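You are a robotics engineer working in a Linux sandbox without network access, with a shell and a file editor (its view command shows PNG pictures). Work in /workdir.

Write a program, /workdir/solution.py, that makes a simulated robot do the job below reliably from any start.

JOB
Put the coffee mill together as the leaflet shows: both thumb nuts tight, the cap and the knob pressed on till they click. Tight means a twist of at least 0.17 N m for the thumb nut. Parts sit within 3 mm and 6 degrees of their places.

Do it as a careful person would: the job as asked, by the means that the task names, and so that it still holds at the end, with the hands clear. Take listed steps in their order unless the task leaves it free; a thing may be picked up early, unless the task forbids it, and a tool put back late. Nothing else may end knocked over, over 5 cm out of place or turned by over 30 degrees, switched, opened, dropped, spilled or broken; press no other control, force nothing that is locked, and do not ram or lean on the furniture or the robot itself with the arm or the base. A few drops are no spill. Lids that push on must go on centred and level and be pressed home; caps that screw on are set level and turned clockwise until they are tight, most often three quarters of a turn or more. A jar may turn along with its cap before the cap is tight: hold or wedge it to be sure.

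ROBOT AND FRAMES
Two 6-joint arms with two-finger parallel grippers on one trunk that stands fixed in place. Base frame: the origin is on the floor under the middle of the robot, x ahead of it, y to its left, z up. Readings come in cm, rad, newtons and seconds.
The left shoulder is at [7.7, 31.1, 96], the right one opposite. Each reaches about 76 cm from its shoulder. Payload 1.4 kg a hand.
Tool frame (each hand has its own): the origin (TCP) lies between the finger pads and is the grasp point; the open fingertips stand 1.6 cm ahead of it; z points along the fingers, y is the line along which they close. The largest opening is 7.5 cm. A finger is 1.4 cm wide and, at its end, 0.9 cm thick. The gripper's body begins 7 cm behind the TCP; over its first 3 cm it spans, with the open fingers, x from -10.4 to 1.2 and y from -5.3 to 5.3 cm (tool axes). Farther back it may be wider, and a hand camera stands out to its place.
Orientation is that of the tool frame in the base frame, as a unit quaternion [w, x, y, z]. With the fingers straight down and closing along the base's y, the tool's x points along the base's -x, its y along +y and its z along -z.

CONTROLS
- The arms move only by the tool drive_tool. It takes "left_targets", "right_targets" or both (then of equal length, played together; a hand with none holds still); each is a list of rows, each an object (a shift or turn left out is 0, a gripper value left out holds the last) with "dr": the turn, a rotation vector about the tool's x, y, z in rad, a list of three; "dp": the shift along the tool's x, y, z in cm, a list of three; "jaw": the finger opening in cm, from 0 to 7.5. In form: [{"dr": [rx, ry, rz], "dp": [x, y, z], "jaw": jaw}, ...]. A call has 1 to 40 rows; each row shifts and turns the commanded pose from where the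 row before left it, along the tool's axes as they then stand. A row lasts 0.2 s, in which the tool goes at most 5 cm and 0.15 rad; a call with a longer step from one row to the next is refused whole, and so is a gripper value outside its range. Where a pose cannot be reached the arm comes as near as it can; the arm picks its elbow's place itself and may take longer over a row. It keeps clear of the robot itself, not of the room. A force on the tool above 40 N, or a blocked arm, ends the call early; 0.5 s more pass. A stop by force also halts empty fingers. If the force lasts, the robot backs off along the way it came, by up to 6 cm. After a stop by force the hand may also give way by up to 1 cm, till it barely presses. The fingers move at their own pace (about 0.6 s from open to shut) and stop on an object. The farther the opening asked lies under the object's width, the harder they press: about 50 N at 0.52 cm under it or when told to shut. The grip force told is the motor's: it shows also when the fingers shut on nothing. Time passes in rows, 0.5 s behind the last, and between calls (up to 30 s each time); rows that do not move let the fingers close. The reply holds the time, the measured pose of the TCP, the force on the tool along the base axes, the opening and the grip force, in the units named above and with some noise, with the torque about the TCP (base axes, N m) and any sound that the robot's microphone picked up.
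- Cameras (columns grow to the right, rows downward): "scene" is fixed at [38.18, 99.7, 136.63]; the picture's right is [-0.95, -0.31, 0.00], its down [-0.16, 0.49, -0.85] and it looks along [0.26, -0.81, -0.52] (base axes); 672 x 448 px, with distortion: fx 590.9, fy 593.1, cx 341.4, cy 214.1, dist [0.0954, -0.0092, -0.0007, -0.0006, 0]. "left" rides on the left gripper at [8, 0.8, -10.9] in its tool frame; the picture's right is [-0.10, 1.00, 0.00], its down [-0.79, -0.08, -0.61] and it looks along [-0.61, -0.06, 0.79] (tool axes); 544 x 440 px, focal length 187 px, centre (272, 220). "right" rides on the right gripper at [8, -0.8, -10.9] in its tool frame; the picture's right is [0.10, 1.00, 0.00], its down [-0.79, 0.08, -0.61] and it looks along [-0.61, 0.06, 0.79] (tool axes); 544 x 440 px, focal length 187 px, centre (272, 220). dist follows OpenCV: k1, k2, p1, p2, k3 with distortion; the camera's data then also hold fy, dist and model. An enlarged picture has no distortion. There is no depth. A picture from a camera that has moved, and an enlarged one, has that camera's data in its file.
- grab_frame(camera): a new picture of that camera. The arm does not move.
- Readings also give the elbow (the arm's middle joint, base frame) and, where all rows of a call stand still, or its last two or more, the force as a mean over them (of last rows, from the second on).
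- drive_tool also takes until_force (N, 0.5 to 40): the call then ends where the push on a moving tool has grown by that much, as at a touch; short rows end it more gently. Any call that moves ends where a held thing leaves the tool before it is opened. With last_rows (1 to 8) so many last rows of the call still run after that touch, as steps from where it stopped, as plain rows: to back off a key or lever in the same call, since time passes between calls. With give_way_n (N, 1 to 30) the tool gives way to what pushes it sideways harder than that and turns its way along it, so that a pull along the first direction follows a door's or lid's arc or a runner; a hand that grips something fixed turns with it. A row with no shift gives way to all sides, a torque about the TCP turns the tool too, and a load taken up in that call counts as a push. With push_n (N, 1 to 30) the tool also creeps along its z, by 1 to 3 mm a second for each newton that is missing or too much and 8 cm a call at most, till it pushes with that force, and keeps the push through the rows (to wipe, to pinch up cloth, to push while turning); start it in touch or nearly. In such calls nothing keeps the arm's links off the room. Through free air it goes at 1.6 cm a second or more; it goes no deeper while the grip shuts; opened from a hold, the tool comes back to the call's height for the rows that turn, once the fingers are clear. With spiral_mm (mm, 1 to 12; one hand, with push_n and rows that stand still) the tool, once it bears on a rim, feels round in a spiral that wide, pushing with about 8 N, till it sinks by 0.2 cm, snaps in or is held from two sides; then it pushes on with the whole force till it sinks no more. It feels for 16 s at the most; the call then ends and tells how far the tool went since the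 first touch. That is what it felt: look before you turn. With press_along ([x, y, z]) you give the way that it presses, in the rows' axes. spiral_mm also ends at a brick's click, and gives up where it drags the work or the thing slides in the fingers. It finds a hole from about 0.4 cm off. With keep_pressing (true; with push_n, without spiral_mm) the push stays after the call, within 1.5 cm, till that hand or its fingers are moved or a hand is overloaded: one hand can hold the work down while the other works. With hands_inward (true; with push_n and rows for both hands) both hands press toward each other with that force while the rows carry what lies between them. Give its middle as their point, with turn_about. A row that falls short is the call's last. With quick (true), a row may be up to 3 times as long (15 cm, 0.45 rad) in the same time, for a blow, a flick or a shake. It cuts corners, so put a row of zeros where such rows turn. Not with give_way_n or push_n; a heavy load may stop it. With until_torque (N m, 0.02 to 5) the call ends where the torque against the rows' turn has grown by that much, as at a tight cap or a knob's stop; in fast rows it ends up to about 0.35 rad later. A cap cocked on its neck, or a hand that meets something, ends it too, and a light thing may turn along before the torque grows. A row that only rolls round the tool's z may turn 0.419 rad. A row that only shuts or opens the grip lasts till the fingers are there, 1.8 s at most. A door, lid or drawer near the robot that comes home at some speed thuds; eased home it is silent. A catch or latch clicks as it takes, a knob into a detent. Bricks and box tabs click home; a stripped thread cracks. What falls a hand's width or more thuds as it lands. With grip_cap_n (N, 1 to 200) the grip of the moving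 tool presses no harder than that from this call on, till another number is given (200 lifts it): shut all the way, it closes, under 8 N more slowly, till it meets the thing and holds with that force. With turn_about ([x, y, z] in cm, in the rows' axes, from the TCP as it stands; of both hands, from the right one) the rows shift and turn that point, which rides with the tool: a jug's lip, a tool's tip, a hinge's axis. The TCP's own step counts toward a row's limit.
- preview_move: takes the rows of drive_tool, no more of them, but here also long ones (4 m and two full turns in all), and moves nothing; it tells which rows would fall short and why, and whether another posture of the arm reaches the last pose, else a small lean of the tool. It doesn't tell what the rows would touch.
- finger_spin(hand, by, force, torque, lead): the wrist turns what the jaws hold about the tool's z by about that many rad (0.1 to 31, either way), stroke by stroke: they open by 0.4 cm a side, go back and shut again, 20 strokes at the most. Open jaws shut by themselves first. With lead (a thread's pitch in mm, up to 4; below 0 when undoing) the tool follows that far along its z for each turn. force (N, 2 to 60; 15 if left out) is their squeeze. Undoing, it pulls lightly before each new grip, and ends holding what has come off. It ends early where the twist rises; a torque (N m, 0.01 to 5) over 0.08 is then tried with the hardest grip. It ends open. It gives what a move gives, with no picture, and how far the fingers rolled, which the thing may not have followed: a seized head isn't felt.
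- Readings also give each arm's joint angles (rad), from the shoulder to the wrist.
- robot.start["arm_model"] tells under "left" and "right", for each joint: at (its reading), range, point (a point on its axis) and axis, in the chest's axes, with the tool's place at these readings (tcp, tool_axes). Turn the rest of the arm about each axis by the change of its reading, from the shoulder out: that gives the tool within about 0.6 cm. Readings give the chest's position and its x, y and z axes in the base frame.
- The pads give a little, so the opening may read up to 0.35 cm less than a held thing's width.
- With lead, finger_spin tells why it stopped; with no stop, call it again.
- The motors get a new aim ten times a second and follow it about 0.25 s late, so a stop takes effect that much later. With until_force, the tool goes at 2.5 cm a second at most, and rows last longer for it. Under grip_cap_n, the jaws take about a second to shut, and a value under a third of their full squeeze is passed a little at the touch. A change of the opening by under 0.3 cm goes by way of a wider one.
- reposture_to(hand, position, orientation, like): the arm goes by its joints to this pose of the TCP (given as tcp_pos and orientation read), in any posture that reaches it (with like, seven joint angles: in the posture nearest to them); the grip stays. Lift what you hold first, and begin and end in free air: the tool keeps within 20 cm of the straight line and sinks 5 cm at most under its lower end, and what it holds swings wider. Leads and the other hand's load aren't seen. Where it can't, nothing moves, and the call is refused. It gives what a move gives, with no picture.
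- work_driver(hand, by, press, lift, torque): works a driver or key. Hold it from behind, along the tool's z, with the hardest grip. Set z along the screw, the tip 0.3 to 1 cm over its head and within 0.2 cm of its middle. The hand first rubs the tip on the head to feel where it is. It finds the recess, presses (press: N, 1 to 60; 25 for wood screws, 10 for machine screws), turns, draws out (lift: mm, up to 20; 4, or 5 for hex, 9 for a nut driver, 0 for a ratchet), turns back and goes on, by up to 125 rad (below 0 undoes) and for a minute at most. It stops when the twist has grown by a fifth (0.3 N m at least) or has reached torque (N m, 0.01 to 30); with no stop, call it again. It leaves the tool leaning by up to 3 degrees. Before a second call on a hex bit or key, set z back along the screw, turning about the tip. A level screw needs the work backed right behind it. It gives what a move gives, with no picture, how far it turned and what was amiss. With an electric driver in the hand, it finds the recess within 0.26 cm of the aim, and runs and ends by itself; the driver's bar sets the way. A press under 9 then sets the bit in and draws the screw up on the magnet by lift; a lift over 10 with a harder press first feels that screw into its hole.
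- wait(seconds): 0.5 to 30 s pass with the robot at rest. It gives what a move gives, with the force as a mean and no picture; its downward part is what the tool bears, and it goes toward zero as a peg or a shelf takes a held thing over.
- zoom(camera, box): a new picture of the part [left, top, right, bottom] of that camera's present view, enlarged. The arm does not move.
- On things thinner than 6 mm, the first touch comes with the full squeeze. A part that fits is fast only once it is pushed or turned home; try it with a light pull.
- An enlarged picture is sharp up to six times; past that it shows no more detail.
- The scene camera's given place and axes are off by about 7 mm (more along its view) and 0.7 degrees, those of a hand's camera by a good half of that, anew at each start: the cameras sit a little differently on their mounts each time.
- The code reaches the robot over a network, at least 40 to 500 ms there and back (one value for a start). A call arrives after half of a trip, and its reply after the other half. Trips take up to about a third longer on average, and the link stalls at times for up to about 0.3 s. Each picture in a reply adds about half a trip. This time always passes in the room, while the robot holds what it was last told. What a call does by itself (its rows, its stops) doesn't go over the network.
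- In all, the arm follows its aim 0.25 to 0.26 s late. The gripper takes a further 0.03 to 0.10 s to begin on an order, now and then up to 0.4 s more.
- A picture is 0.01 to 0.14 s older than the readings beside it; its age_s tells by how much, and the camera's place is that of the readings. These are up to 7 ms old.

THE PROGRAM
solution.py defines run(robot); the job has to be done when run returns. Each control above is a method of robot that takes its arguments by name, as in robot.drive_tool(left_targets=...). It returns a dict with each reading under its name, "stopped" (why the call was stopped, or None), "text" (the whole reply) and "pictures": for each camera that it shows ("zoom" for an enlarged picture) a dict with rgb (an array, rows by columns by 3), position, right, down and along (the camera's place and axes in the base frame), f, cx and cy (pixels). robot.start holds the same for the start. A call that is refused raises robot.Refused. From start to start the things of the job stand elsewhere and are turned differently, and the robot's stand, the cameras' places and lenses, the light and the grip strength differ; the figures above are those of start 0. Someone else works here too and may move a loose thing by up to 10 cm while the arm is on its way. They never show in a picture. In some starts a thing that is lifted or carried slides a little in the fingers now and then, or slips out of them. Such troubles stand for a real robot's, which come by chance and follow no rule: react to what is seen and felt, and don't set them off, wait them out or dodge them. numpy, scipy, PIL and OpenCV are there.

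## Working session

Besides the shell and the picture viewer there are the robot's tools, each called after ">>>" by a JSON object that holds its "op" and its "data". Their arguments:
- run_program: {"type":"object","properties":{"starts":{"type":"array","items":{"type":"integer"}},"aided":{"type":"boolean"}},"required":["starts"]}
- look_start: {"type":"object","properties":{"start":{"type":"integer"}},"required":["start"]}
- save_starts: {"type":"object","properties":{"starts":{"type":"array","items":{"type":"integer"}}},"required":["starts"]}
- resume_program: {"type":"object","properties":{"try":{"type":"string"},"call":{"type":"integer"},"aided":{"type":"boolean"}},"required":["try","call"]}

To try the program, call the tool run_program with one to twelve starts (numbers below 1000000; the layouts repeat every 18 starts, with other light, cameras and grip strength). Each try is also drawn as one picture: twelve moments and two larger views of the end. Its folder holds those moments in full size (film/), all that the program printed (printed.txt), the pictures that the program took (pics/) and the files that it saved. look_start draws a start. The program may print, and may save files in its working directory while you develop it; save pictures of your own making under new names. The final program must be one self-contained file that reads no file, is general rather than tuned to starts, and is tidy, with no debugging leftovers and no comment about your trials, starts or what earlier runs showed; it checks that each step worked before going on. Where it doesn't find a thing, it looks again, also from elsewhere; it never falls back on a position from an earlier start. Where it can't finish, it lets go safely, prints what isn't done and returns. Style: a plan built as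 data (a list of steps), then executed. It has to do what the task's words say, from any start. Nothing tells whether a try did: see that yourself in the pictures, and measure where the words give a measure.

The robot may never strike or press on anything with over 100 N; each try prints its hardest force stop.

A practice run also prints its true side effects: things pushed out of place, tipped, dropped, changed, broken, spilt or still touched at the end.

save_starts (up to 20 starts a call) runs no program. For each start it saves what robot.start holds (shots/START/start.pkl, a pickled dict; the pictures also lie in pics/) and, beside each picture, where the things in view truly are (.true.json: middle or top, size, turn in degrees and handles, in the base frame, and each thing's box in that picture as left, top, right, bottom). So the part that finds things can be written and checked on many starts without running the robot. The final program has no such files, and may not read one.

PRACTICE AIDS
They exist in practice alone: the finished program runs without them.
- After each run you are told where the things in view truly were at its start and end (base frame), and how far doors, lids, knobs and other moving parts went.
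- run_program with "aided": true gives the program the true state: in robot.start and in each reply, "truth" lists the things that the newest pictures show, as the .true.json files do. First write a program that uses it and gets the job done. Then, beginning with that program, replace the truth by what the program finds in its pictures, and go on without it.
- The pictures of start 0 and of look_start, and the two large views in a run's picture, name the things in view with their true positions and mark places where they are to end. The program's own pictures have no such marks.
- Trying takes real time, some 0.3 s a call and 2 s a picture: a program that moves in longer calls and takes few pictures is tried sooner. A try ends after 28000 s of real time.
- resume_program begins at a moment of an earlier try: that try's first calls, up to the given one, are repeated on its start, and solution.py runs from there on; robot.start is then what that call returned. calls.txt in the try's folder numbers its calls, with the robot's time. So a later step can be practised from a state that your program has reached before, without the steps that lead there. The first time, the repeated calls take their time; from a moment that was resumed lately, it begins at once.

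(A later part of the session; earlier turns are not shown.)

```bash
cd /workdir; ls; wc -l src/*
```

```text
G1.pkl
P1.pkl
Q1.pkl
__pycache__
build.py
cal0.pkl
cal1.pkl
cal12.pkl
cal15.pkl
cal2.pkl
cal4.pkl
cal6.pkl
cal9.pkl
dev0.py
devhook.py
devlib.py
devmore.py
dry.py
ed.py
exp
fr_012_start3.pkl
fr_013_start3.pkl
fr_014_start14.pkl
fr_014_start3.pkl
ideal.py
kin.py
lg.sh
m1.py
m10.py
m11.py
m12.py
m13.py
m2.py
m3.py
m4.py
m5.py
m6.py
m7.py
m8.py
m9.py
mont.py
pics
plot.py
rep.py
rp.py
runs
shapes0.py
shapes1.py
shapes2.py
shots
solution.py
src
src_ctx3
src_ctx5
st.py
start0
survey.pkl
t1.py
t10.py
t2.py
t3.py
t4.py
t5.py
t6.py
t7.py
t8.py
t9.py
truth0.pkl
v
  210 src/a_geom.py
  251 src/b_fit.py
  146 src/c_parts.py
  350 src/d_arm.py
   52 src/e_search.py
  162 src/f_bench.py
  195 src/g_room.py
   58 src/h_scout.py
  135 src/i_hands.py
  202 src/j_fit.py
  181 src/k_steps.py
   53 src/z_run.py
 1995 total
```

```bash
cd /workdir; cat st.py; python st.py 024 | head -200
```

```text
# per run: attempts (feed results) per step, troubles.  python st.py 022
import glob,re,sys
for d in sorted(glob.glob('/workdir/runs/%s_start*'%sys.argv[1]),key=lambda d:int(d.split('start')[1])):
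    out=[]
    for l in open(d+'/log.txt'):
        if '=== STEP' in l: w=l.split(); out.append('| '+w[4][0]+':'+w[-1][:5]+'@'+w[0][1:])
        elif ' feed ' in l: out.append('%.1f'%float(l.split(' feed ')[1].split()[0]))
        elif 'CHECK' in l: m=re.search(r'(True|False) (\S+) (\S+)',l); out.append('c%s/%s'%(m[2],m[3][1:]) if m[1]=='True' else 'UNSEEN')
        elif 'PRINT' in l: out.append('!!'+l.split(': ')[-1].strip()[:28])
        elif 'settle False 8' in l: out.append('s8')
    print(d.split('start')[1],' '.join(out))
19 | f:cup@33 0.1 c4.5/.56 | p:cup@76 0.1 c0.09/.7 | f:spind@93 s8 -0.0 c0.04/.72 | f:burr@142 0.0 c0.03/.73 | f:burr@193 -0.1 c0.03/.71 | f:sprin@231 0.0 c0.04/.65 | f:hoppe@279 -0.0 c0.07/.72 | f:nut@319 0.1 c0.63/.54 | t:nut@360 c0.03/.62 | f:nut@454 s8 0.8 0.0 c0.66/.66 | t:nut@518 c0.01/.66 | f:cover@626 s8 -0.0 c0.02/.66 | f:ring@678 0.0 c0.07/.73 | f:crank@721 s8 -0.1 c-0.02/.65 | p:cap@777 -0.1 c0.01/.74 | p:knob@827 s8 1.1 1.2 -0.3 c0.13/.84 !![919 1481s] PRINT The mill i
31 | f:cup@33 4.3 s8 4.3 s8 4.1 4.2 s8 4.3 s8 4.3 4.3 !!the grounds cup does not go  | f:cup@156 0.5 0.3 0.5 0.4 0.4 0.4 0.4 !!the grounds cup does not go  | f:cup@227 0.4 0.5 0.5 0.3 0.4 0.4 0.4 !!the grounds cup does not go  | f:cup@283 0.4 0.5 0.4 0.4 0.4 0.4 0.4 !!the grounds cup does not go  | f:cup@342 0.5 0.4 0.5 0.4 0.4 0.4 0.9 !!the grounds cup does not go  !!fit grounds cup, push_home g
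38 | f:cup@28 0.1 c4.37/.56 | p:cup@67 0.0 c0.06/.7 | f:spind@83 -0.1 c0.02/.74 | f:burr@124 -0.0 c0.05/.75 | f:burr@171 -0.1 c0.04/.72 | f:sprin@208 -0.0 c0.05/.65 | f:hoppe@254 -0.0 c0.07/.69 | f:nut@304 -0.0 c0.65/.64 | t:nut@339 c0.05/.62 | f:nut@451 -0.0 c0.67/.68 | t:nut@492 !!the thumb nut does not get t | t:nut@870 c0.03/.67 | f:cover@906 !!the hopper cover is not wher | f:cover@910 -0.1 c0.03/.68 | f:ring@964 -0.1 c0.07/.72 | f:crank@1009 0.1 c-0.04/.69 | p:cap@1053 !!the spindle cap is not where | p:cap@1056 -0.1 c-0.0/.73 | p:knob@1113 s8 s8 -0.3 c0.08/.82 !![1179 2090s] PRINT The mill 
39 | f:cup@31 0.1 c4.49/.58 | p:cup@71 -0.1 c0.11/.68 | f:spind@88 -0.0 c-0.0/.77 | f:burr@129 -0.1 c0.03/.76 | f:burr@172 -0.2 c0.04/.73 | f:sprin@215 -0.0 c0.07/.64 | f:hoppe@264 -0.1 c0.07/.7 | f:nut@306 0.8 0.8 s8 0.7 s8 0.7 0.7 0.6 0.7 !!the thumb nut does not go in | f:nut@424 0.6 -0.2 c0.62/.63 | t:nut@463 c0.04/.63 | f:nut@567 -0.0 c0.62/.68 | t:nut@607 c-0.01/.67 | f:cover@705 0.0 c0.03/.67 | f:ring@749 2.4 -0.1 c0.08/.67 | f:crank@801 s8 0.1 c0.01/.65 | p:cap@861 -0.1 c0.02/.74 | p:knob@912 1.1 1.3 1.2 1.3 1.3 -0.4 c0.04/.81 !![1018 1680s] PRINT The mill 
41 | f:cup@30 4.4 4.0 s8 0.4 0.3 0.3 0.4 0.3 c4.79/.53 | p:cup@134 -1.7 c0.1/.7 | f:spind@149 -0.1 c0.01/.73 | f:burr@189 -0.1 c0.01/.74 | f:burr@237 -0.2 c0.03/.75 | f:sprin@280 7.8 7.8 0.1 c0.01/.65 | f:hoppe@354 -0.1 c0.09/.63 | f:nut@393 0.7 0.7 0.7 0.7 -0.0 c0.59/.57 | t:nut@484 c0.06/.59 | f:nut@582 s8 0.6 0.1 c0.65/.67 | t:nut@645 c0.02/.63 | f:cover@769 -0.0 c0.01/.64 | f:ring@814 -0.0 c0.04/.71 | f:crank@857 -0.1 c-0.0/.56 | p:cap@916 -0.1 c0.0/.76 | p:knob@973 -0.4 c0.06/.8 !![1025 1644s] PRINT The mill 
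42 | f:cup@32 0.1 c4.33/.62 | p:cup@73 0.0 c0.12/.7 | f:spind@89 1.8 1.8 0.0 c0.04/.76 | f:burr@153 -0.5 c0.06/.8 | f:burr@202 -0.1 c0.01/.72 | f:sprin@238 6.0 0.1 c-0.0/.57 | f:hoppe@297 -0.1 c0.05/.67 | f:nut@335 0.7 0.8 0.8 s8 0.6 0.7 0.6 0.6 !!the thumb nut does not go in | f:nut@453 s8 0.6 0.6 0.5 0.5 0.5 0.6 0.5 !!the thumb nut does not go in | f:nut@557 -0.1 c0.69/.62 | t:nut@584 !!the part slipped out of the  | t:nut@678
43 | f:cup@31 4.6 s8 0.3 c4.47/.63 | p:cup@88 0.1 c0.06/.71 | f:spind@104 -0.1 c0.02/.75 | f:burr@141 10.5 10.5 10.6 10.5 10.5 10.5 10.4 !!the cone burr does not go in | f:burr@221 10.4 10.5 10.4 -0.1 c-0.0/.77 | f:burr@270 -0.1 c0.01/.7 | f:sprin@307 6.5 6.2 6.1 c0.0/.67 | f:hoppe@362 -0.1 c0.07/.72 | f:nut@403 0.6 0.7 0.7 1.0 s8 -0.0 c0.73/.67 | t:nut@496 c0.02/.67 | f:nut@616 s8 0.7 s8 0.7 s8 0.8 -0.0 c0.67/.67 | t:nut@707 c0.04/.64 | f:cover@823 -0.1 c0.03/.73 | f:ring@871 s8 -0.1 c0.06/.69 | f:crank@927 !!the right arm does not reach | f:crank@944 !!the right hand finds no free | f:crank@944 !!the right hand finds no free | f:crank@944 !!the right hand finds no free | f:crank@944 !!the right hand finds no free !!fit crank, press_on spindle 
45 | f:cup@30 0.1 c4.48/.58 | p:cup@71 0.1 c0.09/.69 | f:spind@86 -0.1 c0.02/.77 | f:burr@129 -0.1 c0.04/.75 | f:burr@176 -0.1 c0.04/.72 | f:sprin@213 0.0 c0.04/.64 | f:hoppe@249 -0.1 c0.07/.68 | f:nut@291 -0.1 c0.65/.6 | t:nut@333 c0.02/.69 | f:nut@444 0.0 c0.66/.65 | t:nut@489 c0.03/.67 | f:cover@578 s8 0.1 c0.05/.65 | f:ring@633 s8 -0.1 c0.08/.67 | f:crank@683 -0.1 c-0.0/.67 | p:cap@731 -0.1 c-0.01/.78 | p:knob@784 1.0 -0.3 c0.0/.81 !![856 1618s] PRINT The mill i
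46 | f:cup@29 0.2 c4.57/.56 | p:cup@67 -0.3 c0.09/.71 | f:spind@83 -0.1 c0.0/.76 | f:burr@127 -0.2 c0.0/.74 | f:burr@174 !!the ring burr is not where i | f:burr@177 -0.1 c0.04/.7 | f:sprin@223 s8 0.1 c0.01/.59 | f:hoppe@271 -0.2 c0.08/.7 | f:nut@315 -0.1 c0.65/.63 | t:nut@356 c0.03/.59 | f:nut@499 0.0 c0.66/.66 | t:nut@547 c0.04/.65 | f:cover@650 s8 5.5 4.5 4.5 0.6 UNSEEN c0.6/.75 !!the hopper cover is 0.6 cm s | f:cover@733 0.5 -0.0 c0.04/.66 | f:ring@763 s8 2.5 0.0 c0.07/.7 | f:crank@820 -0.0 c-0.0/.67 | p:cap@868 -0.1 c0.01/.79 | p:knob@914 -0.4 c0.07/.81 !![969 2001s] PRINT The mill i
47 | f:cup@29 0.0 c4.39/.54 | p:cup@68 0.0 c0.06/.72 | f:spind@84 -0.1 c0.01/.75 | f:burr@124 -0.1 c0.0/.76 | f:burr@167 -0.1 c0.04/.72 | f:sprin@205 0.0 c0.04/.67 | f:hoppe@247 -0.0 c0.07/.7 | f:nut@289 -0.1 c0.66/.6 | t:nut@325 c0.04/.67 | f:nut@468 -0.0 c0.66/.65 | t:nut@506 c-0.01/.65 | f:cover@602 0.0 c0.03/.65 | f:ring@647 s8 0.0 c0.05/.68 | f:crank@700 1.9 2.1 0.2 c-0.06/.66 | p:cap@773 -0.2 c0.02/.78 | p:knob@822 s8 -0.4 c0.06/.81 !![876 1707s] PRINT The mill i
48 | f:cup@30 0.2 c4.6/.56 | p:cup@74 -1.7 c0.13/.7 | f:spind@92 -0.0 c0.04/.78 | f:burr@133 !!the cone burr is not where i | f:burr@136 0.0 c0.03/.78 | f:burr@188 -0.1 c0.04/.73 | f:sprin@221 0.1 c0.02/.63 | f:hoppe@261 -0.1 c0.05/.71 | f:nut@304 -0.0 c0.64/.62 | t:nut@340 c0.03/.66 | f:nut@479 s8 0.0 c0.66/.7 | t:nut@529 c0.04/.61 | f:cover@649 4.5 4.7 4.6 4.7 s8 4.6 0.0 c0.05/.66 | f:ring@751 -0.0 c0.1/.73 | f:crank@802 0.1 c0.03/.68 | p:cap@854 -0.1 c0.04/.79 | p:knob@910 -0.5 c0.12/.84 !![966 1807s] PRINT The mill i
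53 | f:cup@31 0.2 c4.54/.56 | p:cup@73 0.1 c0.08/.68 | f:spind@88 0.0 c0.05/.76 | f:burr@127 s8 -0.1 c0.02/.75 | f:burr@181 -0.1 c0.04/.71 | f:sprin@219 7.2 -0.1 c0.05/.65 | f:hoppe@272 -0.0 c0.1/.65 | f:nut@316 0.7 0.7 0.7 0.7 0.7 0.7 0.7 !!the thumb nut does not go in | f:nut@426 -0.1 c0.7/.61 | t:nut@455 c0.03/.62 | f:nut@550 0.1 c0.67/.65 | t:nut@591 c-0.01/.62 | f:cover@689 s8 0.6 0.1 c0.03/.67 | f:ring@747 -0.1 c0.08/.74 | f:crank@802 -0.1 c-0.01/.67 | p:cap@849 0.0 c0.01/.76 | p:knob@902 s8 1.3 s8 -0.4 c0.1/.84 !![977 1971s] PRINT The mill i
```

```bash
cd /workdir; wc -c src/*; cat src/a_geom.py src/c_parts.py
```

```text
 7955 src/a_geom.py
12193 src/b_fit.py
 7789 src/c_parts.py
17036 src/d_arm.py
 2342 src/e_search.py
 8621 src/f_bench.py
10147 src/g_room.py
 2814 src/h_scout.py
 6446 src/i_hands.py
10127 src/j_fit.py
 8548 src/k_steps.py
 2369 src/z_run.py
96387 total
import contextlib
import functools
import heapq
import itertools
import math
import re
from dataclasses import dataclass

import cv2
import numpy as np
from scipy.spatial.transform import Rotation

cv2.setNumThreads(1)


# ---------------------------------------------------------------- poses (cm, rad, 4 x 4 matrices)

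UP = np.array([0.0, 0.0, 1.0])
DEG = math.pi / 180


def norm(v):
    return float(np.linalg.norm(v))


def unit(v):
    return np.asarray(v, float) / norm(v)


def wrap(angle, period=2 * math.pi):
    return (angle + period / 2) % period - period / 2


def rot(vector):
    return cv2.Rodrigues(np.asarray(vector, float))[0]


def rotvec(matrix):
    return Rotation.from_matrix(matrix).as_rotvec()


def pose(position=(0, 0, 0), turn=None):
    """A pose from a position and either a rotation matrix or an angle about the vertical."""
    T = np.eye(4)
    T[:3, 3] = position
    if turn is not None:
        T[:3, :3] = turn if np.ndim(turn) else rot(UP * turn)
    return T


def inv(T):
    return pose(-T[:3, :3].T @ T[:3, 3], T[:3, :3].T)


def apply(T, points):
    return np.asarray(points, float) @ T[:3, :3].T + T[:3, 3]


def from_twist(x):
    return pose(x[:3], rot(x[3:]))


def to_twist(T):
    return np.r_[T[:3, 3], rotvec(T[:3, :3])]


def shifted(T, shift):
    return pose(T[:3, 3] + shift, T[:3, :3])


def turned(T, vector, about):
    """T turned by a rotation vector (base axes) about a point."""
    R = rot(vector)
    return pose(R @ (T[:3, 3] - about) + about, R @ T[:3, :3])


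def yaw_of(T):
    return math.atan2(T[1, 0] - T[0, 1], T[0, 0] + T[1, 1])


def lean_of(T):
    return math.acos(np.clip(T[2, 2], -1, 1))


def tool_pose(position, heading, tilt):
    """Fingers leaning forward by tilt toward the heading, closing along a level line."""
    return pose(position, rot(UP * heading) @ rot([0, -tilt, 0]) @ np.diag([-1.0, 1.0, -1.0]))


def finger_pose(point, position, heading, tilt):
    """The tool pose that has a point of the tool at a position."""
    T = tool_pose((0, 0, 0), heading, tilt)
    return shifted(T, position - apply(T, point))


def heading_of(tool):
    return math.atan2(-tool[0, 1], tool[1, 1])


# ---------------------------------------------------------------- shapes

def loft(rings):
    """A closed solid through rings of points, from the bottom ring out, up and in to the top ring."""
    rings = np.asarray(rings, float)
    m, n = rings.shape[:2]
    points = np.vstack([rings.reshape(-1, 3), rings[0].mean(0), rings[-1].mean(0)])
    i = np.arange(n)
    j = (i + 1) % n
    faces = [np.c_[j, i, np.full(n, m * n)], np.c_[i + (m - 1) * n, j + (m - 1) * n, np.full(n, m * n + 1)]]
    for k in range(0, (m - 1) * n, n):
        faces += [np.c_[i + k, j + k, j + k + n], np.c_[i + k, j + k + n, i + k + n]]
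    return points, np.vstack(faces)


def circle(radius, z, n=40):
    a = np.arange(n) * 2 * math.pi / n
    return np.c_[radius * np.cos(a), radius * np.sin(a), np.full(n, z)]


def rectangle(half_x, half_y, z, corner=0.0):
    if not corner:
        return np.array([[half_x, half_y, z], [-half_x, half_y, z], [-half_x, -half_y, z], [half_x, -half_y, z]])
    a = (np.arange(4)[:, None] + np.linspace(0, 1, 5)).ravel() * math.pi / 2
    return np.repeat(rectangle(half_x - corner, half_y - corner, z), 5, 0) + corner * np.c_[np.cos(a), np.sin(a), 0 * a]


def lathe(*profile, n=40):
    return loft([circle(r, z, n) for r, z in profile])


def block(half_x, half_y, low, high, corner=0.0, fillet=0.0):
    if not fillet:
        return loft([rectangle(half_x, half_y, z, corner) for z in (low, high)])
    arc = [(fillet * (1 - math.sin(a)), fillet * (1 - math.cos(a))) for a in np.linspace(0, math.pi / 2, 4)]
    levels = [(inset, low + rise) for inset, rise in arc] + [(inset, high - rise) for inset, rise in arc[::-1]]
    return loft([rectangle(half_x - d, half_y - d, z, max(corner - d, 0.01)) for d, z in levels])


def placed(solid, position, turn=None):
    return apply(pose(position, turn), solid[0]), solid[1]


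def bounds(points):
    middle, half = (points.max(0) + points.min(0)) / 2, np.ptp(points, axis=0) / 2
    return middle, half, np.hypot(*(points - middle)[:, :2].T).max() < 1.02 * half[:2].min()


class Shape:
    """Solids, plus closed lines drawn on them, that can tell which edges a camera sees."""

    def __init__(self, solids, lines=(), crease=40 * DEG):
        starts = np.cumsum([0] + [len(points) for points, _ in solids] + [len(line) for line in lines])
        self.points = np.vstack([points for points, _ in solids] + list(lines))
        self.faces = np.vstack([faces + start for (_, faces), start in zip(solids, starts)])
        a, b, c = self.points[self.faces].transpose(1, 0, 2)
        normals = np.cross(b - a, c - a)
        self.areas = np.linalg.norm(normals, axis=1) + 1e-12
        self.normals = normals / self.areas[:, None]
        self.levels = (self.normals * a).sum(1)
        edges = np.sort(self.faces[:, [0, 1, 1, 2, 2, 0]].reshape(-1, 2), axis=1)
        order = np.lexsort(edges.T)
        self.edges = edges[order[::2]]
        self.sides = order.reshape(-1, 2) // 3
        self.sharp = (self.normals[self.sides[:, 0]] * self.normals[self.sides[:, 1]]).sum(1) < math.cos(crease)
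        loops = [start + np.arange(len(line)) for line, start in zip(lines, starts[len(solids):])]
        self.lines = np.vstack([np.zeros((0, 2), int)] + [np.c_[loop, np.roll(loop, 1)] for loop in loops])
        self.low, self.high = self.points.min(0), self.points.max(0)
        self.middle = (self.low + self.high) / 2
        self.reach = float(np.linalg.norm(self.points - self.middle, axis=1).max())
        self.bounds = [bounds(points) for points, _ in solids]

    def distance(self, points):
        """How far each point lies outside the boxes and upright cylinders round the solids."""
        nearest = np.full(len(points), np.inf)
        for middle, half, is_round in self.bounds:
            gaps = np.abs(points - middle) - half
            if is_round:
                gaps[:, :2] = np.c_[np.hypot(*(points - middle)[:, :2].T) - half[0], np.full(len(points), -9.0)]
            nearest = np.minimum(nearest, np.linalg.norm(np.maximum(gaps, 0), axis=1) + np.minimum(gaps.max(1), 0))
        return nearest

    def skin(self, spacing):
        """Points on the surface, about a spacing apart."""
        rng = np.random.default_rng(0)
        count = int(2 * self.areas.sum() / spacing ** 2)
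        faces = self.faces[rng.choice(len(self.faces), count, p=self.areas / self.areas.sum())]
        points = np.vstack([self.points, (self.points[faces] * rng.dirichlet(np.ones(3), count)[..., None]).sum(1)])
        return points[np.unique(np.round(points / spacing), axis=0, return_index=True)[1]]

    def edges_from(self, eye):
        front = (self.normals @ eye > self.levels)[self.sides]
        return np.vstack([self.edges[(front[:, 0] != front[:, 1]) | (self.sharp & front[:, 0])], self.lines])

    def hides(self, eye, points, slack=0.08):
        """Which of the points lie behind this shape, seen from the eye."""
        rays = points - eye
        lengths = np.linalg.norm(rays, axis=1)
        rays = rays / lengths[:, None]
        along = rays @ (self.middle - eye)
        near = np.flatnonzero(norm(self.middle - eye) ** 2 - along ** 2 < self.reach ** 2)
        hidden = np.zeros(len(points), bool)
        front = self.normals @ eye > self.levels
        if len(near) and front.any():
            a, b, c = (self.points[self.faces[front]] - eye).transpose(1, 0, 2)
            d = rays[near]
            ray, face = np.nonzero((d @ np.cross(a, b).T <= 0) & (d @ np.cross(b, c).T <= 0) & (d @ np.cross(c, a).T <= 0))
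            normals = self.normals[front][face]
            depth = (normals * a[face]).sum(1) / np.minimum((normals * d[ray]).sum(1), -1e-9)
            hidden[near[ray[(depth > 0) & (depth < lengths[near[ray]] - slack)]]] = True
        return hidden


# ---------------------------------------------------------------- what the things look like

TABLE = 74.0
TRAY_FLOOR = 0.5
MILL_TOP = 9.45
POCKET_FLOOR = 7.9
STUD_X, STUD_TOP = 6.0, 11.22
SPINDLE_COLLAR, SPINDLE_SHOULDER, SPINDLE_LENGTH = 1.7, 12.85, 13.8
CRANK_PIN_X, CRANK_BAR, CRANK_PIN_TOP = 7.15, 0.95, 2.75


def pin(radius, low, high):
    return lathe((radius, low), (radius, high - 0.11), (radius - 0.11, high), n=16)


def front_line(half_x, low, high, y):
    return np.array([[half_x, y, low], [-half_x, y, low], [-half_x, y, high], [half_x, y, high]])


def round_shape(profile, hole=None, crease=40):
    return Shape([lathe(*profile, n=32)], [circle(hole, profile[-1][1], 32)] if hole else [], crease * DEG)


def mill_shape():
    levels = ((7.5, 5.5, 1.0), (7.5, 5.5, MILL_TOP), (2.26, 2.26, MILL_TOP), (2.26, 2.26, POCKET_FLOOR))
    studs = [placed(pin(0.25, MILL_TOP, STUD_TOP), (x, 0, 0)) for x in (STUD_X, -STUD_X)]
    return Shape([block(8.5, 6.5, 0, 1.0, 1.2, 0.13), loft([rectangle(*level) for level in levels])] + studs,
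                 [front_line(3.01, 1.3, 5.1, -5.5), front_line(3.53, 6.49, 8.53, -5.52), circle(0.46, POCKET_FLOOR, 20)])


def drawer_shape():
    levels = ((2.87, 4.3, 0.02, 0.3), (2.87, 4.3, 3.55, 0.3), (2.51, 3.94, 3.55, 0.05), (2.51, 3.94, 0.4, 0.05))
    knob = lathe((0.7, -2.67), (0.9, -2.47), (0.9, -1.75), (0.49, -1.46), (0.49, -0.76), n=20)
    return Shape([placed(loft([rectangle(*level) for level in levels]), (0, 4.3, 0)),
                  placed(block(3.49, 0.38, 0, 4.3, 0.15, 0.14), (0, -0.38, 0)),
                  placed(knob, (0, 0, 2.16), rot([-math.pi / 2, 0, 0]))])


def spindle_shape():
    shaft = loft([rectangle(0.4, 0.4, 2.12), rectangle(0.4, 0.4, SPINDLE_SHOULDER - 0.11), rectangle(0.3, 0.3, SPINDLE_SHOULDER)])
    return Shape([shaft, pin(0.3, SPINDLE_SHOULDER, SPINDLE_LENGTH), lathe((0.8, SPINDLE_COLLAR), (0.8, 2.12), n=24),
                  lathe((0.3, 0), (0.41, 0.11), (0.41, SPINDLE_COLLAR), n=16)])


def cone_shape():
    profile = ((1.365, 0), (1.365, 0.1), (0.89, 2.47), (0.89, 3.47), (0.78, 3.58))
    return Shape([lathe(*profile, n=32)], [rectangle(0.425, 0.425, 3.58)], 50 * DEG)


def ring_shape():
    return Shape([block(2.2, 2.2, 0, 1.52, 0.16, 0.15),
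                  lathe((2.15, 1.52), (2.15, 2.82), (2.0, 2.97), (1.59, 2.97), (1.59, 0.01), n=32)])


def hopper_shape():
    cup = lathe((2.62, 0), (2.62, 1.65), (2.95, 3.3), (2.95, 5.49), (2.68, 5.49), (2.35, 0.5), n=32)
    return Shape([block(7.3, 1.1, 0, 0.34), cup], [circle(0.36, 0.34, 16) + [x, 0, 0] for x in (STUD_X, -STUD_X)])


def crank_shape():
    hub = lathe((1.0, 0), (1.08, 0.08), (1.08, 1.22), (1.0, 1.3), n=24)
    return Shape([hub, placed(block(3.63, 0.635, 0.35, CRANK_BAR, 0.3), (4.33, 0, 0)),
                  placed(pin(0.345, CRANK_BAR, CRANK_PIN_TOP), (CRANK_PIN_X, 0, 0))], [rectangle(0.42, 0.42, 1.3)], 60 * DEG)


def hand_shape(jaw):
    """Both fingers in the tool frame, at an opening."""
    levels = ((-6.6, 0.57, -7.9, 0.58, 2.68, 1.5), (-5.4, 0.57, -7.04, 0.58, 2.53, 1.5),
              (-1.06, 0.545, -3.01, 0.07, 0.74, 0.74), (1.6, 0.52, -0.65, 0.0, 0.285, 0.285))
    finger = np.array([[[near, inner, z], [near, outer, z], [far, far_outer, z], [far, inner, z]]
                       for z, near, far, inner, outer, far_outer in levels]) + [0, jaw / 2, 0]
    return Shape([loft(finger), loft((finger * [1, -1, 1])[:, ::-1])], crease=130 * DEG)


MILL = mill_shape()
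TRAY = Shape([block(12.97, 16.02, 0, 0.93, 1.36, 0.11)])
TRAY_WALLS = Shape([block(13, 16, 0, TRAY_FLOOR)] + [placed(block(0.4, 16, 0, 0.93), (x, 0, 0)) for x in (12.6, -12.6)]
                   + [placed(block(13, 0.4, 0, 0.93), (0, y, 0)) for y in (15.6, -15.6)])
SPINDLE_STAND = Shape([lathe((0.9, 0), (0.9, SPINDLE_COLLAR), n=24)])
CRANK_RESTS = Shape([placed(block(0.5, 1.6, -1.0, high), (x, 0, 0)) for x, high in ((0, 0), (6.5, 0.35))])
PALM = Shape([placed(block(4.9, 7.0, -10.0, -5.7), (-3.6, 0, 0)), placed(block(3.2, 3.2, -26.0, -10.0), (-4.4, 0, 0))])
HAND_BULK = Shape([placed(block(5.8, 5.4, -10.0, -6.3), (-4.6, 0, 0)), placed(block(3.6, 3.6, -27.0, -10.0), (-4.4, 0, 0)),
                   placed(block(4.2, 2.2, -14.0, -9.7), (5.4, 0, 0))])
ROBOT_BODY = Shape([block(17.0, 60, 0, 86)] + [placed(lathe((8, 86), (8, 99), n=16), (6, y, 0)) for y in (30, -30)])
FINGER_CORNER = np.array([0.4, 0.0, 1.6])       # the lowest point of a finger that leans forward
FINGER_NOSE = np.array([-0.65, 0.0, 1.6])       # and its foremost one


@dataclass(eq=False)
class Kind:
    """A sort of part. Its frame has the origin at its foot, on the axis along which it is fitted."""

    name: str
    shape: Shape
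    period: int         # degrees of turn after which it looks the same; 0 if round
    colour: tuple       # log of red over green and of blue over green, in white light
    grip: tuple         # where the fingers' lowest corners go
    width: float        # between the pads
    weight: float       # N
    headings: tuple = (0,)      # degrees, from which the hand may take it
    tilts: tuple = (20, 25, 30, 35, 40, 45, 50)
    count: int = 1

    def skin(self):
        return self.shape.skin(0.45)

    def hold(self, heading, tilt):
        """The tool's pose, in the part's frame, that grips it from a heading and at a tilt in degrees."""
        return finger_pose(FINGER_CORNER, self.grip - rot(UP * heading * DEG) @ [0.15, 0, 0], heading * DEG, tilt * DEG)

    def twins(self, T):
        """The poses that look the same as T."""
        return [T @ pose(turn=angle * DEG) for angle in range(0, 360, self.period or 15)]

    def swung(self, T):
        """T and, for the crank, whose far end moves much with a small turn, the poses turned a little from it."""
        return [T @ pose(turn=angle * DEG) for angle in ((0, 4, -4, 8, -8) if self.name == "crank" else (0,))]

    def colour_gap(self, hue):
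        """The distance of a hue from the kind's, which may look paler or deeper by the light."""
        colour = np.array(self.colour, float)
        depth = np.clip(hue @ colour / (colour @ colour + 1e-9), 0.65, 1.6)
        return np.linalg.norm(hue - np.multiply.outer(depth, colour), axis=-1)


KINDS = {kind.name: kind for kind in (
    Kind("grounds cup", drawer_shape(), 360, (0.35, -0.72), (0, 2.55, 2.65), 5.74, 0.7, (90,), (45,)),
    Kind("hopper", hopper_shape(), 180, (0.6, -0.6), (0, 0, 3.3), 5.9, 2.0, range(0, 180, 15), range(25, 61, 5)),
    Kind("crank", crank_shape(), 360, (0.06, -0.12), (0, 0, 0.2), 2.15, 0.7, (-22, -11, 0, 11, 22, 158, 169, 180, 191, 202)),
    Kind("spindle", spindle_shape(), 90, (0.05, -0.1), (0, 0, 6.5), 0.8, 0.65),
    Kind("ring burr", ring_shape(), 90, (0, -0.04), (0, 0, 1.9), 4.3, 1.9, range(0, 90, 15)),
    Kind("hopper cover", round_shape(((2.6, 0), (2.6, 0.58), (3.0, 0.58), (3.0, 0.88), (1.2, 1.0), (1.2, 2.08)), 0.6),
         0, (0.07, -0.12), (0, 0, 1.2), 2.4, 0.5),
    Kind("cone burr", cone_shape(), 90, (0.1, -0.2), (0, 0, 2.45), 1.78, 0.55, range(0, 90, 15)),
    Kind("setting ring", round_shape(((1.7, 0), (1.7, 1.05), (1.55, 1.2)), 0.6, 50), 0, (-0.53, -0.92), (0, 0, 0.25), 3.4, 0.2),
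    Kind("crank knob", round_shape(((1.0, 0), (1.0, 0.8), (1.4, 1.6), (1.4, 2.8), (1.155, 3.3), (0.6, 3.55)), crease=70),
         0, (1.0, -0.15), (0, 0, 1.45), 2.8, 0.15),
    Kind("thumb nut", round_shape(((0.85, 0), (0.85, 0.56), (1.175, 0.56), (1.175, 1.59)), 0.32),
         0, (0.14, -0.7), (0, 0, 0.5), 2.35, 0.35, count=2),
    Kind("coil spring", round_shape(((0.72, 0), (0.82, 0.1), (0.82, 2.2), (0.74, 2.3)), 0.65, 60),
         0, (0.07, -0.1), (0, 0, 0.5), 1.65, 0.0),
    Kind("spindle cap", round_shape(((0.9, 0), (0.9, 1.19), (0.7, 1.56))), 0, (0.15, -0.75), (0, 0, 0.3), 1.8, 0.2),
)}
```

```bash
cd /workdir; cat src/d_arm.py
```

```text
# ---------------------------------------------------------------- the arms

JOINTS = [0, 1, 3, 4, 5, 6]
TRAIL = np.array([0.28, 0.82, 0.61, 0.55, 0.38, 0.38]) * DEG   # by friction, each joint stays this far behind its aim
SCATTER = np.array([0.08, 0.2, 0.2, 0.2, 0.15, 0.15]) * DEG     # and comes to rest about this far off
STIFFNESS = np.array([80.0, 80.0, 80.0, 10.0, 10.0, 10.0])      # N m per rad
ELBOW_STRAIGHT, ELBOW_STEADY = 0.24, 0.9    # an arm that is stretched farther than the second angle sways
OPEN = 7.5


class Trouble(Exception):
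    """A step did not go as planned."""


class Slipped(Trouble):
    """What the fingers held has left them."""


def gap_between(T, target, point=None):
    """The shift of a point riding on T and the turn, both in base axes, that bring T to the target."""
    point = T[:3, 3] if point is None else point
    return np.r_[apply(target @ inv(T), point) - point, rotvec(target[:3, :3] @ T[:3, :3].T)]


def blend(a, b, share):
    gap = share * gap_between(a, b)
    return pose(a[:3, 3] + gap[:3], rot(gap[3:]) @ a[:3, :3])


def eased(count):
    """Shares of a way, one for each row, that start and end slowly."""
    shares = np.arange(1, count + 1) / count
    return shares - 0.6 * np.sin(2 * math.pi * shares) / (2 * math.pi)


def size_of(gap, lever=20.0):
    return max(norm(gap[:3]), lever * norm(gap[3:]))


class Linkage:
    """The arm's kinematics as its motors tell them."""

    def __init__(self, model, chest):
        self.zero = np.array(model["at"])[JOINTS]
        self.limits = np.array(model["range"])[JOINTS].T
        self.limits[0, 2] = ELBOW_STRAIGHT + 0.15
        self.pivots = np.array(model["point"])[JOINTS] + chest
        self.axes = np.array([unit(model["axis"][k]) for k in JOINTS])
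        self.tool = pose(np.add(model["tcp"], chest), Rotation.from_matrix(np.transpose(model["tool_axes"])).as_matrix())

    def unfold(self, q):
        """The tool's pose, and the pivots and axes of the joints."""
        T, pivots, axes = np.eye(4), [], []
        for pivot, axis, angle in zip(self.pivots, self.axes, q - self.zero):
            pivots.append(T[:3, :3] @ pivot + T[:3, 3])
            axes.append(T[:3, :3] @ axis)
            R = rot(axis * angle)
            T = T @ pose(pivot - R @ pivot, R)
        return T @ self.tool, np.array(pivots), np.array(axes)

    def forward(self, q):
        """The tool's pose, and its Jacobian about the TCP in base axes."""
        T, pivots, axes = self.unfold(q)
        return T, np.c_[np.cross(axes, T[:3, 3] - pivots), axes].T

    def skeleton(self, q):
        """Points along the middle of the forearm, the hand and its camera."""
        T, pivots, _ = self.unfold(q)
        hand = apply(T, [(-4.4, 0, z) for z in (-24, -19, -14, -9)] + [(-1, 0, -3), (1, 0, -11), (6, 0, -12)])
        return np.vstack([np.linspace(pivots[2], pivots[3], 7), hand])

    def ease(self, q):
        """The least angle that a joint has left before its limit."""
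        return float(min((q - self.limits[0]).min(), (self.limits[1] - q).min()))


class Calibration:
    """Learns from pictures how the tool's true pose differs from the one that the motors tell.

    A Kalman filter over the arm's footing, its joints' offsets and play, the tool's seat, and a local rest that fades.
    """

    PIVOT = np.array([45.0, 0.0, 85.0])
    LOCAL = np.r_[[0.12] * 3, [0.17 * DEG] * 3]

    def __init__(self, linkage):
        self.linkage = linkage
        self.state = np.zeros(30)
        self.covariance = np.diag(np.r_[2, 2, 1, np.array([0.7, 1.2, 3, 0.5, 1, 1.5, 2.3, 1.5, 2.8]) * DEG,
                                        np.array([0.05, 0.15, 0.1, 0.1, 0.05, 0.05]) * DEG,
                                        [0.25] * 3, [0.4 * DEG] * 3, self.LOCAL] ** 2)

    def predict(self, q, slack=0.0):
        footing, offsets, play, seat, local = self.state.reshape(5, 6)
        T, J = self.linkage.forward(q + offsets + play * slack)
        T = shifted(turned(T @ from_twist(seat), footing[3:], self.PIVOT), footing[:3] + local[:3])
        return turned(T, local[3:], T[:3, 3]), J

    def features(self, q, slack):
        """How the tool's pose, along its own axes, depends on the state."""
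        T, J = self.predict(q, slack)
        footing, back = np.eye(6), np.kron(np.eye(2), T[:3, :3].T)
        footing[:3, 3:] = np.cross(np.eye(3), T[:3, 3] - self.PIVOT).T
        return np.hstack([back @ footing, back @ J, back @ (J * slack), np.eye(6), back])

    def doubt(self, q, slack):
        F = self.features(q, slack)
        return F @ self.covariance @ F.T + np.linalg.inv(spread(0.02, 0.04))

    def fade(self, distance):
        keep = np.r_[np.ones(24), np.full(6, math.exp(-distance / 25))]
        self.state *= keep
        self.covariance = self.covariance * np.outer(keep, keep) + np.diag((1 - keep ** 2) * np.r_[np.zeros(24), self.LOCAL] ** 2)

    def learn(self, q, slack, seen, covariance):
        doubt = self.doubt(q, slack)
        gain = self.covariance @ self.features(q, slack).T @ np.linalg.inv(doubt)
        self.covariance = self.covariance - gain @ (doubt - covariance) @ gain.T
        for _ in range(2):
            self.state += gain @ to_twist(inv(self.predict(q, slack)[0]) @ seen)


class Arm:
    """One arm with its hand and camera. All poses that it takes and tells are true ones, not those of the motors."""

    def __init__(self, robot, side):
        self.robot, self.side, self.other, self.held = robot, side, None, None
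        start = robot.start
        self.linkage = Linkage(start["arm_model"][side], np.array(start["chest position"]))
        self.calibration = Calibration(self.linkage)
        self.base = self.linkage.pivots[0]
        self.tool = Body(side + " tool")
        self.fingers = Body(side + " fingers", parent=self.tool)
        self.palm = Body(side + " palm", PALM, parent=self.tool)
        self.q = self.aim = np.array(start[side + "_joint angles"])[JOINTS]
        self.sag, self.trail, self.jaw = np.zeros(6), TRAIL.copy(), None
        self.take(start)
        self.aim = self.q.copy()
        view = start["pictures"][side]
        axes = Rotation.from_matrix(np.c_[view["right"], view["down"], view["along"]]).as_matrix()
        self.camera = Body(side + " camera", None, inv(self.linkage.forward(self.q)[0]) @ pose(view["position"], axes), self.tool)
        self.lens = Picture(view, self.camera)

    def take(self, reply):
        q = np.array(reply[self.side + "_joint angles"])[JOINTS]
        T, J = self.linkage.forward(q)
        q = q + J[:3].T @ np.linalg.solve(J[:3] @ J[:3].T + 200 * np.eye(3), reply[self.side + "_tcp_pos"] - T[:3, 3])
        self.calibration.fade(size_of(J @ (q - self.q)))
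        self.q = q
        self.force = np.array(reply[self.side + "_wrist_force"])
        self.torque = np.array(reply[self.side + "_ft_torque"])
        jaw = float(np.clip(reply[self.side + "_grip_width"], 0, OPEN))
        if self.jaw is None or abs(jaw - self.jaw) > 0.06:
            self.jaw, self.fingers.shape = jaw, hand_shape(jaw)
        self.tool.T = self.calibration.predict(q, self.slack)[0]

    @property
    def T(self):
        return self.tool.T

    @property
    def lag(self):
        """How far the joints are behind their aims, beyond what the load explains."""
        return self.aim - self.q - self.give(self.q)

    @property
    def slack(self):
        return np.clip(self.lag / self.trail, -1, 1)

    @property
    def strained(self):
        """Whether some joint is farther behind its aim than friction explains."""
        return bool((np.abs(self.lag) > self.trail + np.array([0.6, 1.0, 1.1, 1.4, 1.0, 1.0]) * DEG).any())

    def azimuth(self, point):
        return math.atan2(point[1] - self.base[1], point[0] - self.base[0])

    def gap_to_other(self, q, other_q=None):
        """Roughly the room between this arm at these joint angles and the other one."""
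        theirs = self.other.linkage.skeleton(self.other.q if other_q is None else other_q)
        return float(np.linalg.norm(self.linkage.skeleton(q)[:, None] - theirs, axis=2).min()) - 10

    def prior(self):
        return self.calibration.predict(self.q, self.slack)[0], np.linalg.inv(self.calibration.doubt(self.q, self.slack))

    def learn(self, fit):
        self.calibration.learn(self.q, self.slack, self.T, np.linalg.inv(fit.information(self.tool)))
        self.tool.T = self.calibration.predict(self.q, self.slack)[0]

    def joints_for(self, target, q=None):
        """The joint angles that put the tool at the target, or None."""
        q = np.array([-self.azimuth(target[:3, 3]), 0.6, 1.3, 0.7, 1.57, 0]) if q is None else q
        weights, last = np.array([1, 1, 1, 20, 20, 20.0]), np.inf
        for _ in range(30):
            T, J = self.calibration.predict(q)
            gap, J = weights * gap_between(T, target), weights[:, None] * J
            if norm(gap) < 0.005:
                return q
            if norm(gap) > 0.995 * last:
                break
            last = norm(gap)
            change = np.linalg.solve(J.T @ J + 0.2 * np.eye(6), J.T @ gap)
            q = np.clip(q + change * min(1, 0.5 / np.abs(change).max()), *self.linkage.limits)
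        return None

    def jacobian(self, point=None):
        J = self.calibration.predict(self.q)[1]
        if point is not None:
            J[:3] += np.cross(J[3:].T, point - self.T[:3, 3]).T
        return J

    def play(self, aims, jaw=None, jaw_first=False, **options):
        """Gives the motors these joint aims, one a row, and the fingers an opening: meanwhile, or first."""
        rows = [{"dp": [0, 0, 0]}] if jaw_first or not aims else []
        before, here = self.aim, self.linkage.forward(self.aim)[0]
        for aim in aims:
            there, first = self.linkage.forward(aim)[0], here
            count = int(size_of(gap_between(here, there), 33) / 4.8) + 1
            for k in range(count):
                step = blend(first, there, (k + 1) / count)
                twist = to_twist(inv(here) @ step)
                rows.append({"dp": twist[:3].tolist(), "dr": twist[3:].tolist()})
                here = step
            self.aim = aim
        if jaw is not None:
            rows[0]["jaw"] = float(np.clip(jaw, 0, OPEN))
        for first in range(0, len(rows), 40):
            try:
                reply = self.robot.drive_tool(**{self.side + "_targets": rows[first:first + 40]}, **options)
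            except self.robot.Refused as refusal:
                self.aim = before
                raise Trouble(f"a move of the {self.side} arm was refused: {refusal}") from refusal
            self.take(reply)
            self.other.take(reply)
            if self.held and re.search(r"heard:.*(snap|click)", reply["text"]):
                self.held.clicked = True
            stop = reply["stopped"] or next((line for line in reply["text"].splitlines() if "out of reach" in line), "")
            if stop:
                self.aim = self.q.copy()
            if "left the tool" in stop or (self.held and self.jaw < 0.35 * self.held.kind.width):
                raise Slipped(f"the part slipped out of the {self.side} hand")
            if stop:
                raise Trouble(f"the {self.side} arm stopped: {stop}")
        return reply

    def follow(self, poses, jaw=None, free=True, push=(0, 0, 0), **options):
        """Passes through the poses, aiming ahead of each joint by what holds it back.

        free: it touches nothing, so that its lag tells its friction; push: a force (N, base axes) that it is to exert.
        """
        aims, q, mark, way, lead = [], self.q, self.q, np.zeros(6), self.slack
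        for target in poses:
            q = self.joints_for(target, q)
            if q is None:
                raise Trouble(f"the {self.side} arm does not reach that far")
            moved = np.abs(q - mark) > 0.6 * SCATTER
            way, mark = np.where(moved, np.sign(q - mark), way), np.where(moved, q, mark)
            aims.append(q + self.give(q, push) + np.where(way, way, lead) * self.trail)
        reply = self.play(aims, jaw, **options)
        if free:
            surprise = np.clip(np.abs(way) * self.lag - way * self.trail, -2 * SCATTER, 2 * SCATTER)
            self.sag += 0.07 * surprise
            self.trail = np.clip(self.trail + 0.05 * way * surprise, 0.6 * TRAIL, 1.6 * TRAIL)
        return reply

    def give(self, q, push=(0, 0, 0)):
        """How far the soft joints give way when the fingertips bear their load and exert a force."""
        force = np.add(push, UP * (self.held.kind.weight if self.held else 0.0))
        if not force.any():
            return self.sag
        T, J = self.calibration.predict(q)
        return self.sag + J.T @ np.r_[force, np.cross(T[:3, :3] @ (0, 0, 1.0), force)] / 100 / STIFFNESS

    def twist(self, point):
        """The torque (N m) on the tool about the vertical through a point."""
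        return float(self.torque[2] + np.cross(self.T[:3, 3] - point, self.force)[2] / 100)

    def relax(self):
        """Stops pushing."""
        self.play([self.q + self.give(self.q)])

    def move(self, *waypoints, step=3.0, jaw=None, free=True):
        """Straight from waypoint to waypoint, by about a step (cm) a row, easing in and out."""
        poses = []
        for a, b in zip((self.T,) + waypoints, waypoints):
            poses += [blend(a, b, share) for share in eased(int(1.3 * size_of(gap_between(a, b)) / step) + 1)]
        return self.follow(poses, jaw, free)

    def settle(self, target, side, ahead, turn, point, way=UP, tries=8):
        """Nudges the fewest joints till a point on the tool is at its target.

        It may stay off by side across the way and by ahead along it (cm), and by a turn (degrees).
        """
        riding, weights = apply(inv(self.T), point), np.eye(6) / (turn * DEG)
        weights[:3, :3] = np.eye(3) / side + np.outer(way, way) * (1 / ahead - 1 / side)
        for attempt in range(tries + 1):
            point = apply(self.T, riding)
            gap = weights @ gap_between(self.T, target, point)
            if max(norm(gap[:3] - way * (gap[:3] @ way)), abs(gap[:3] @ way), norm(gap[3:])) < 1:
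                return True
            if attempt == tries or (attempt and self.strained):
                return False
            J = weights @ self.jacobian(point)
            noise, options = ((J * SCATTER) ** 2).sum(0), []
            for chosen in np.array(list(itertools.product((False, True), repeat=6))[1:]):
                change = np.zeros(6)
                change[chosen] = np.linalg.solve(J[:, chosen].T @ J[:, chosen] + np.eye(chosen.sum()) * 100, J[:, chosen].T @ gap)
                options.append((norm(gap - J @ change) ** 2 + 0.5 * noise[chosen].sum() + 0.03 * chosen.sum(), change))
            self.nudge(min(options, key=lambda option: option[0])[1])

    def nudge(self, change):
        """Moves some joints by small angles and leaves the others stuck where they are."""
        way = np.sign(change)
        lead = np.clip(way * self.lag, 0.85 * self.trail, self.trail + 3 * SCATTER)
        return self.play([np.where(way, self.q + self.give(self.q) + change + way * lead, self.aim)])

    def brace(self, target):
        """Takes up the joints' friction in the directions toward a target, so that they will all start together."""
        q = self.joints_for(target, self.q)
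        if q is not None:
            way = np.sign(q - self.q) * (np.abs(q - self.q) > 0.6 * SCATTER)
            self.play([np.where(way, self.q + self.give(self.q) + 0.75 * way * self.trail, self.aim)])

    def dip(self, target, point, way, gap=0.65, depth=0.4):
        """Lowers a point on the tool through its target by the shoulder alone, which keeps it exactly on one arc."""
        riding = apply(inv(self.T), point)
        rate = self.jacobian(point)[:, 1]
        per_cm, mark = 1 / (rate[:3] @ way), apply(target, riding)
        above = shifted(turned(target, -gap * per_cm * rate[3:], mark), -gap * per_cm * rate[:3])
        self.settle(above, 0.06, 0.3, 1.2, point, unit(per_cm * rate[:3]))
        self.nudge(np.eye(6)[1] * per_cm * max(0.1, depth + (mark - apply(self.T, riding)) @ way))

    def open(self, width=OPEN):
        self.play([], width)

    def shut(self, force):
        self.play([], 0, grip_cap_n=force)
        return self.jaw

    def picture(self, point=None, radius=0.0):
        """The camera's whole view, or an enlargement of what lies within a radius of a point."""
        if point is None:
            return Picture(self.robot.grab_frame(camera=self.side)["pictures"][self.side], self.camera)
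        local, size = apply(inv(self.camera.world), point), self.lens.size
        half = size / 2 * np.clip(2 * self.lens.f * radius / max(local[2], 1.0) / size[1], 1 / 6, 1)
        middle = np.clip(self.lens.pixels(local), half, size - half)
        reply = self.robot.zoom(camera=self.side, box=np.r_[middle - half, middle + half].tolist())
        return Picture(reply["pictures"]["zoom"], self.camera)
```

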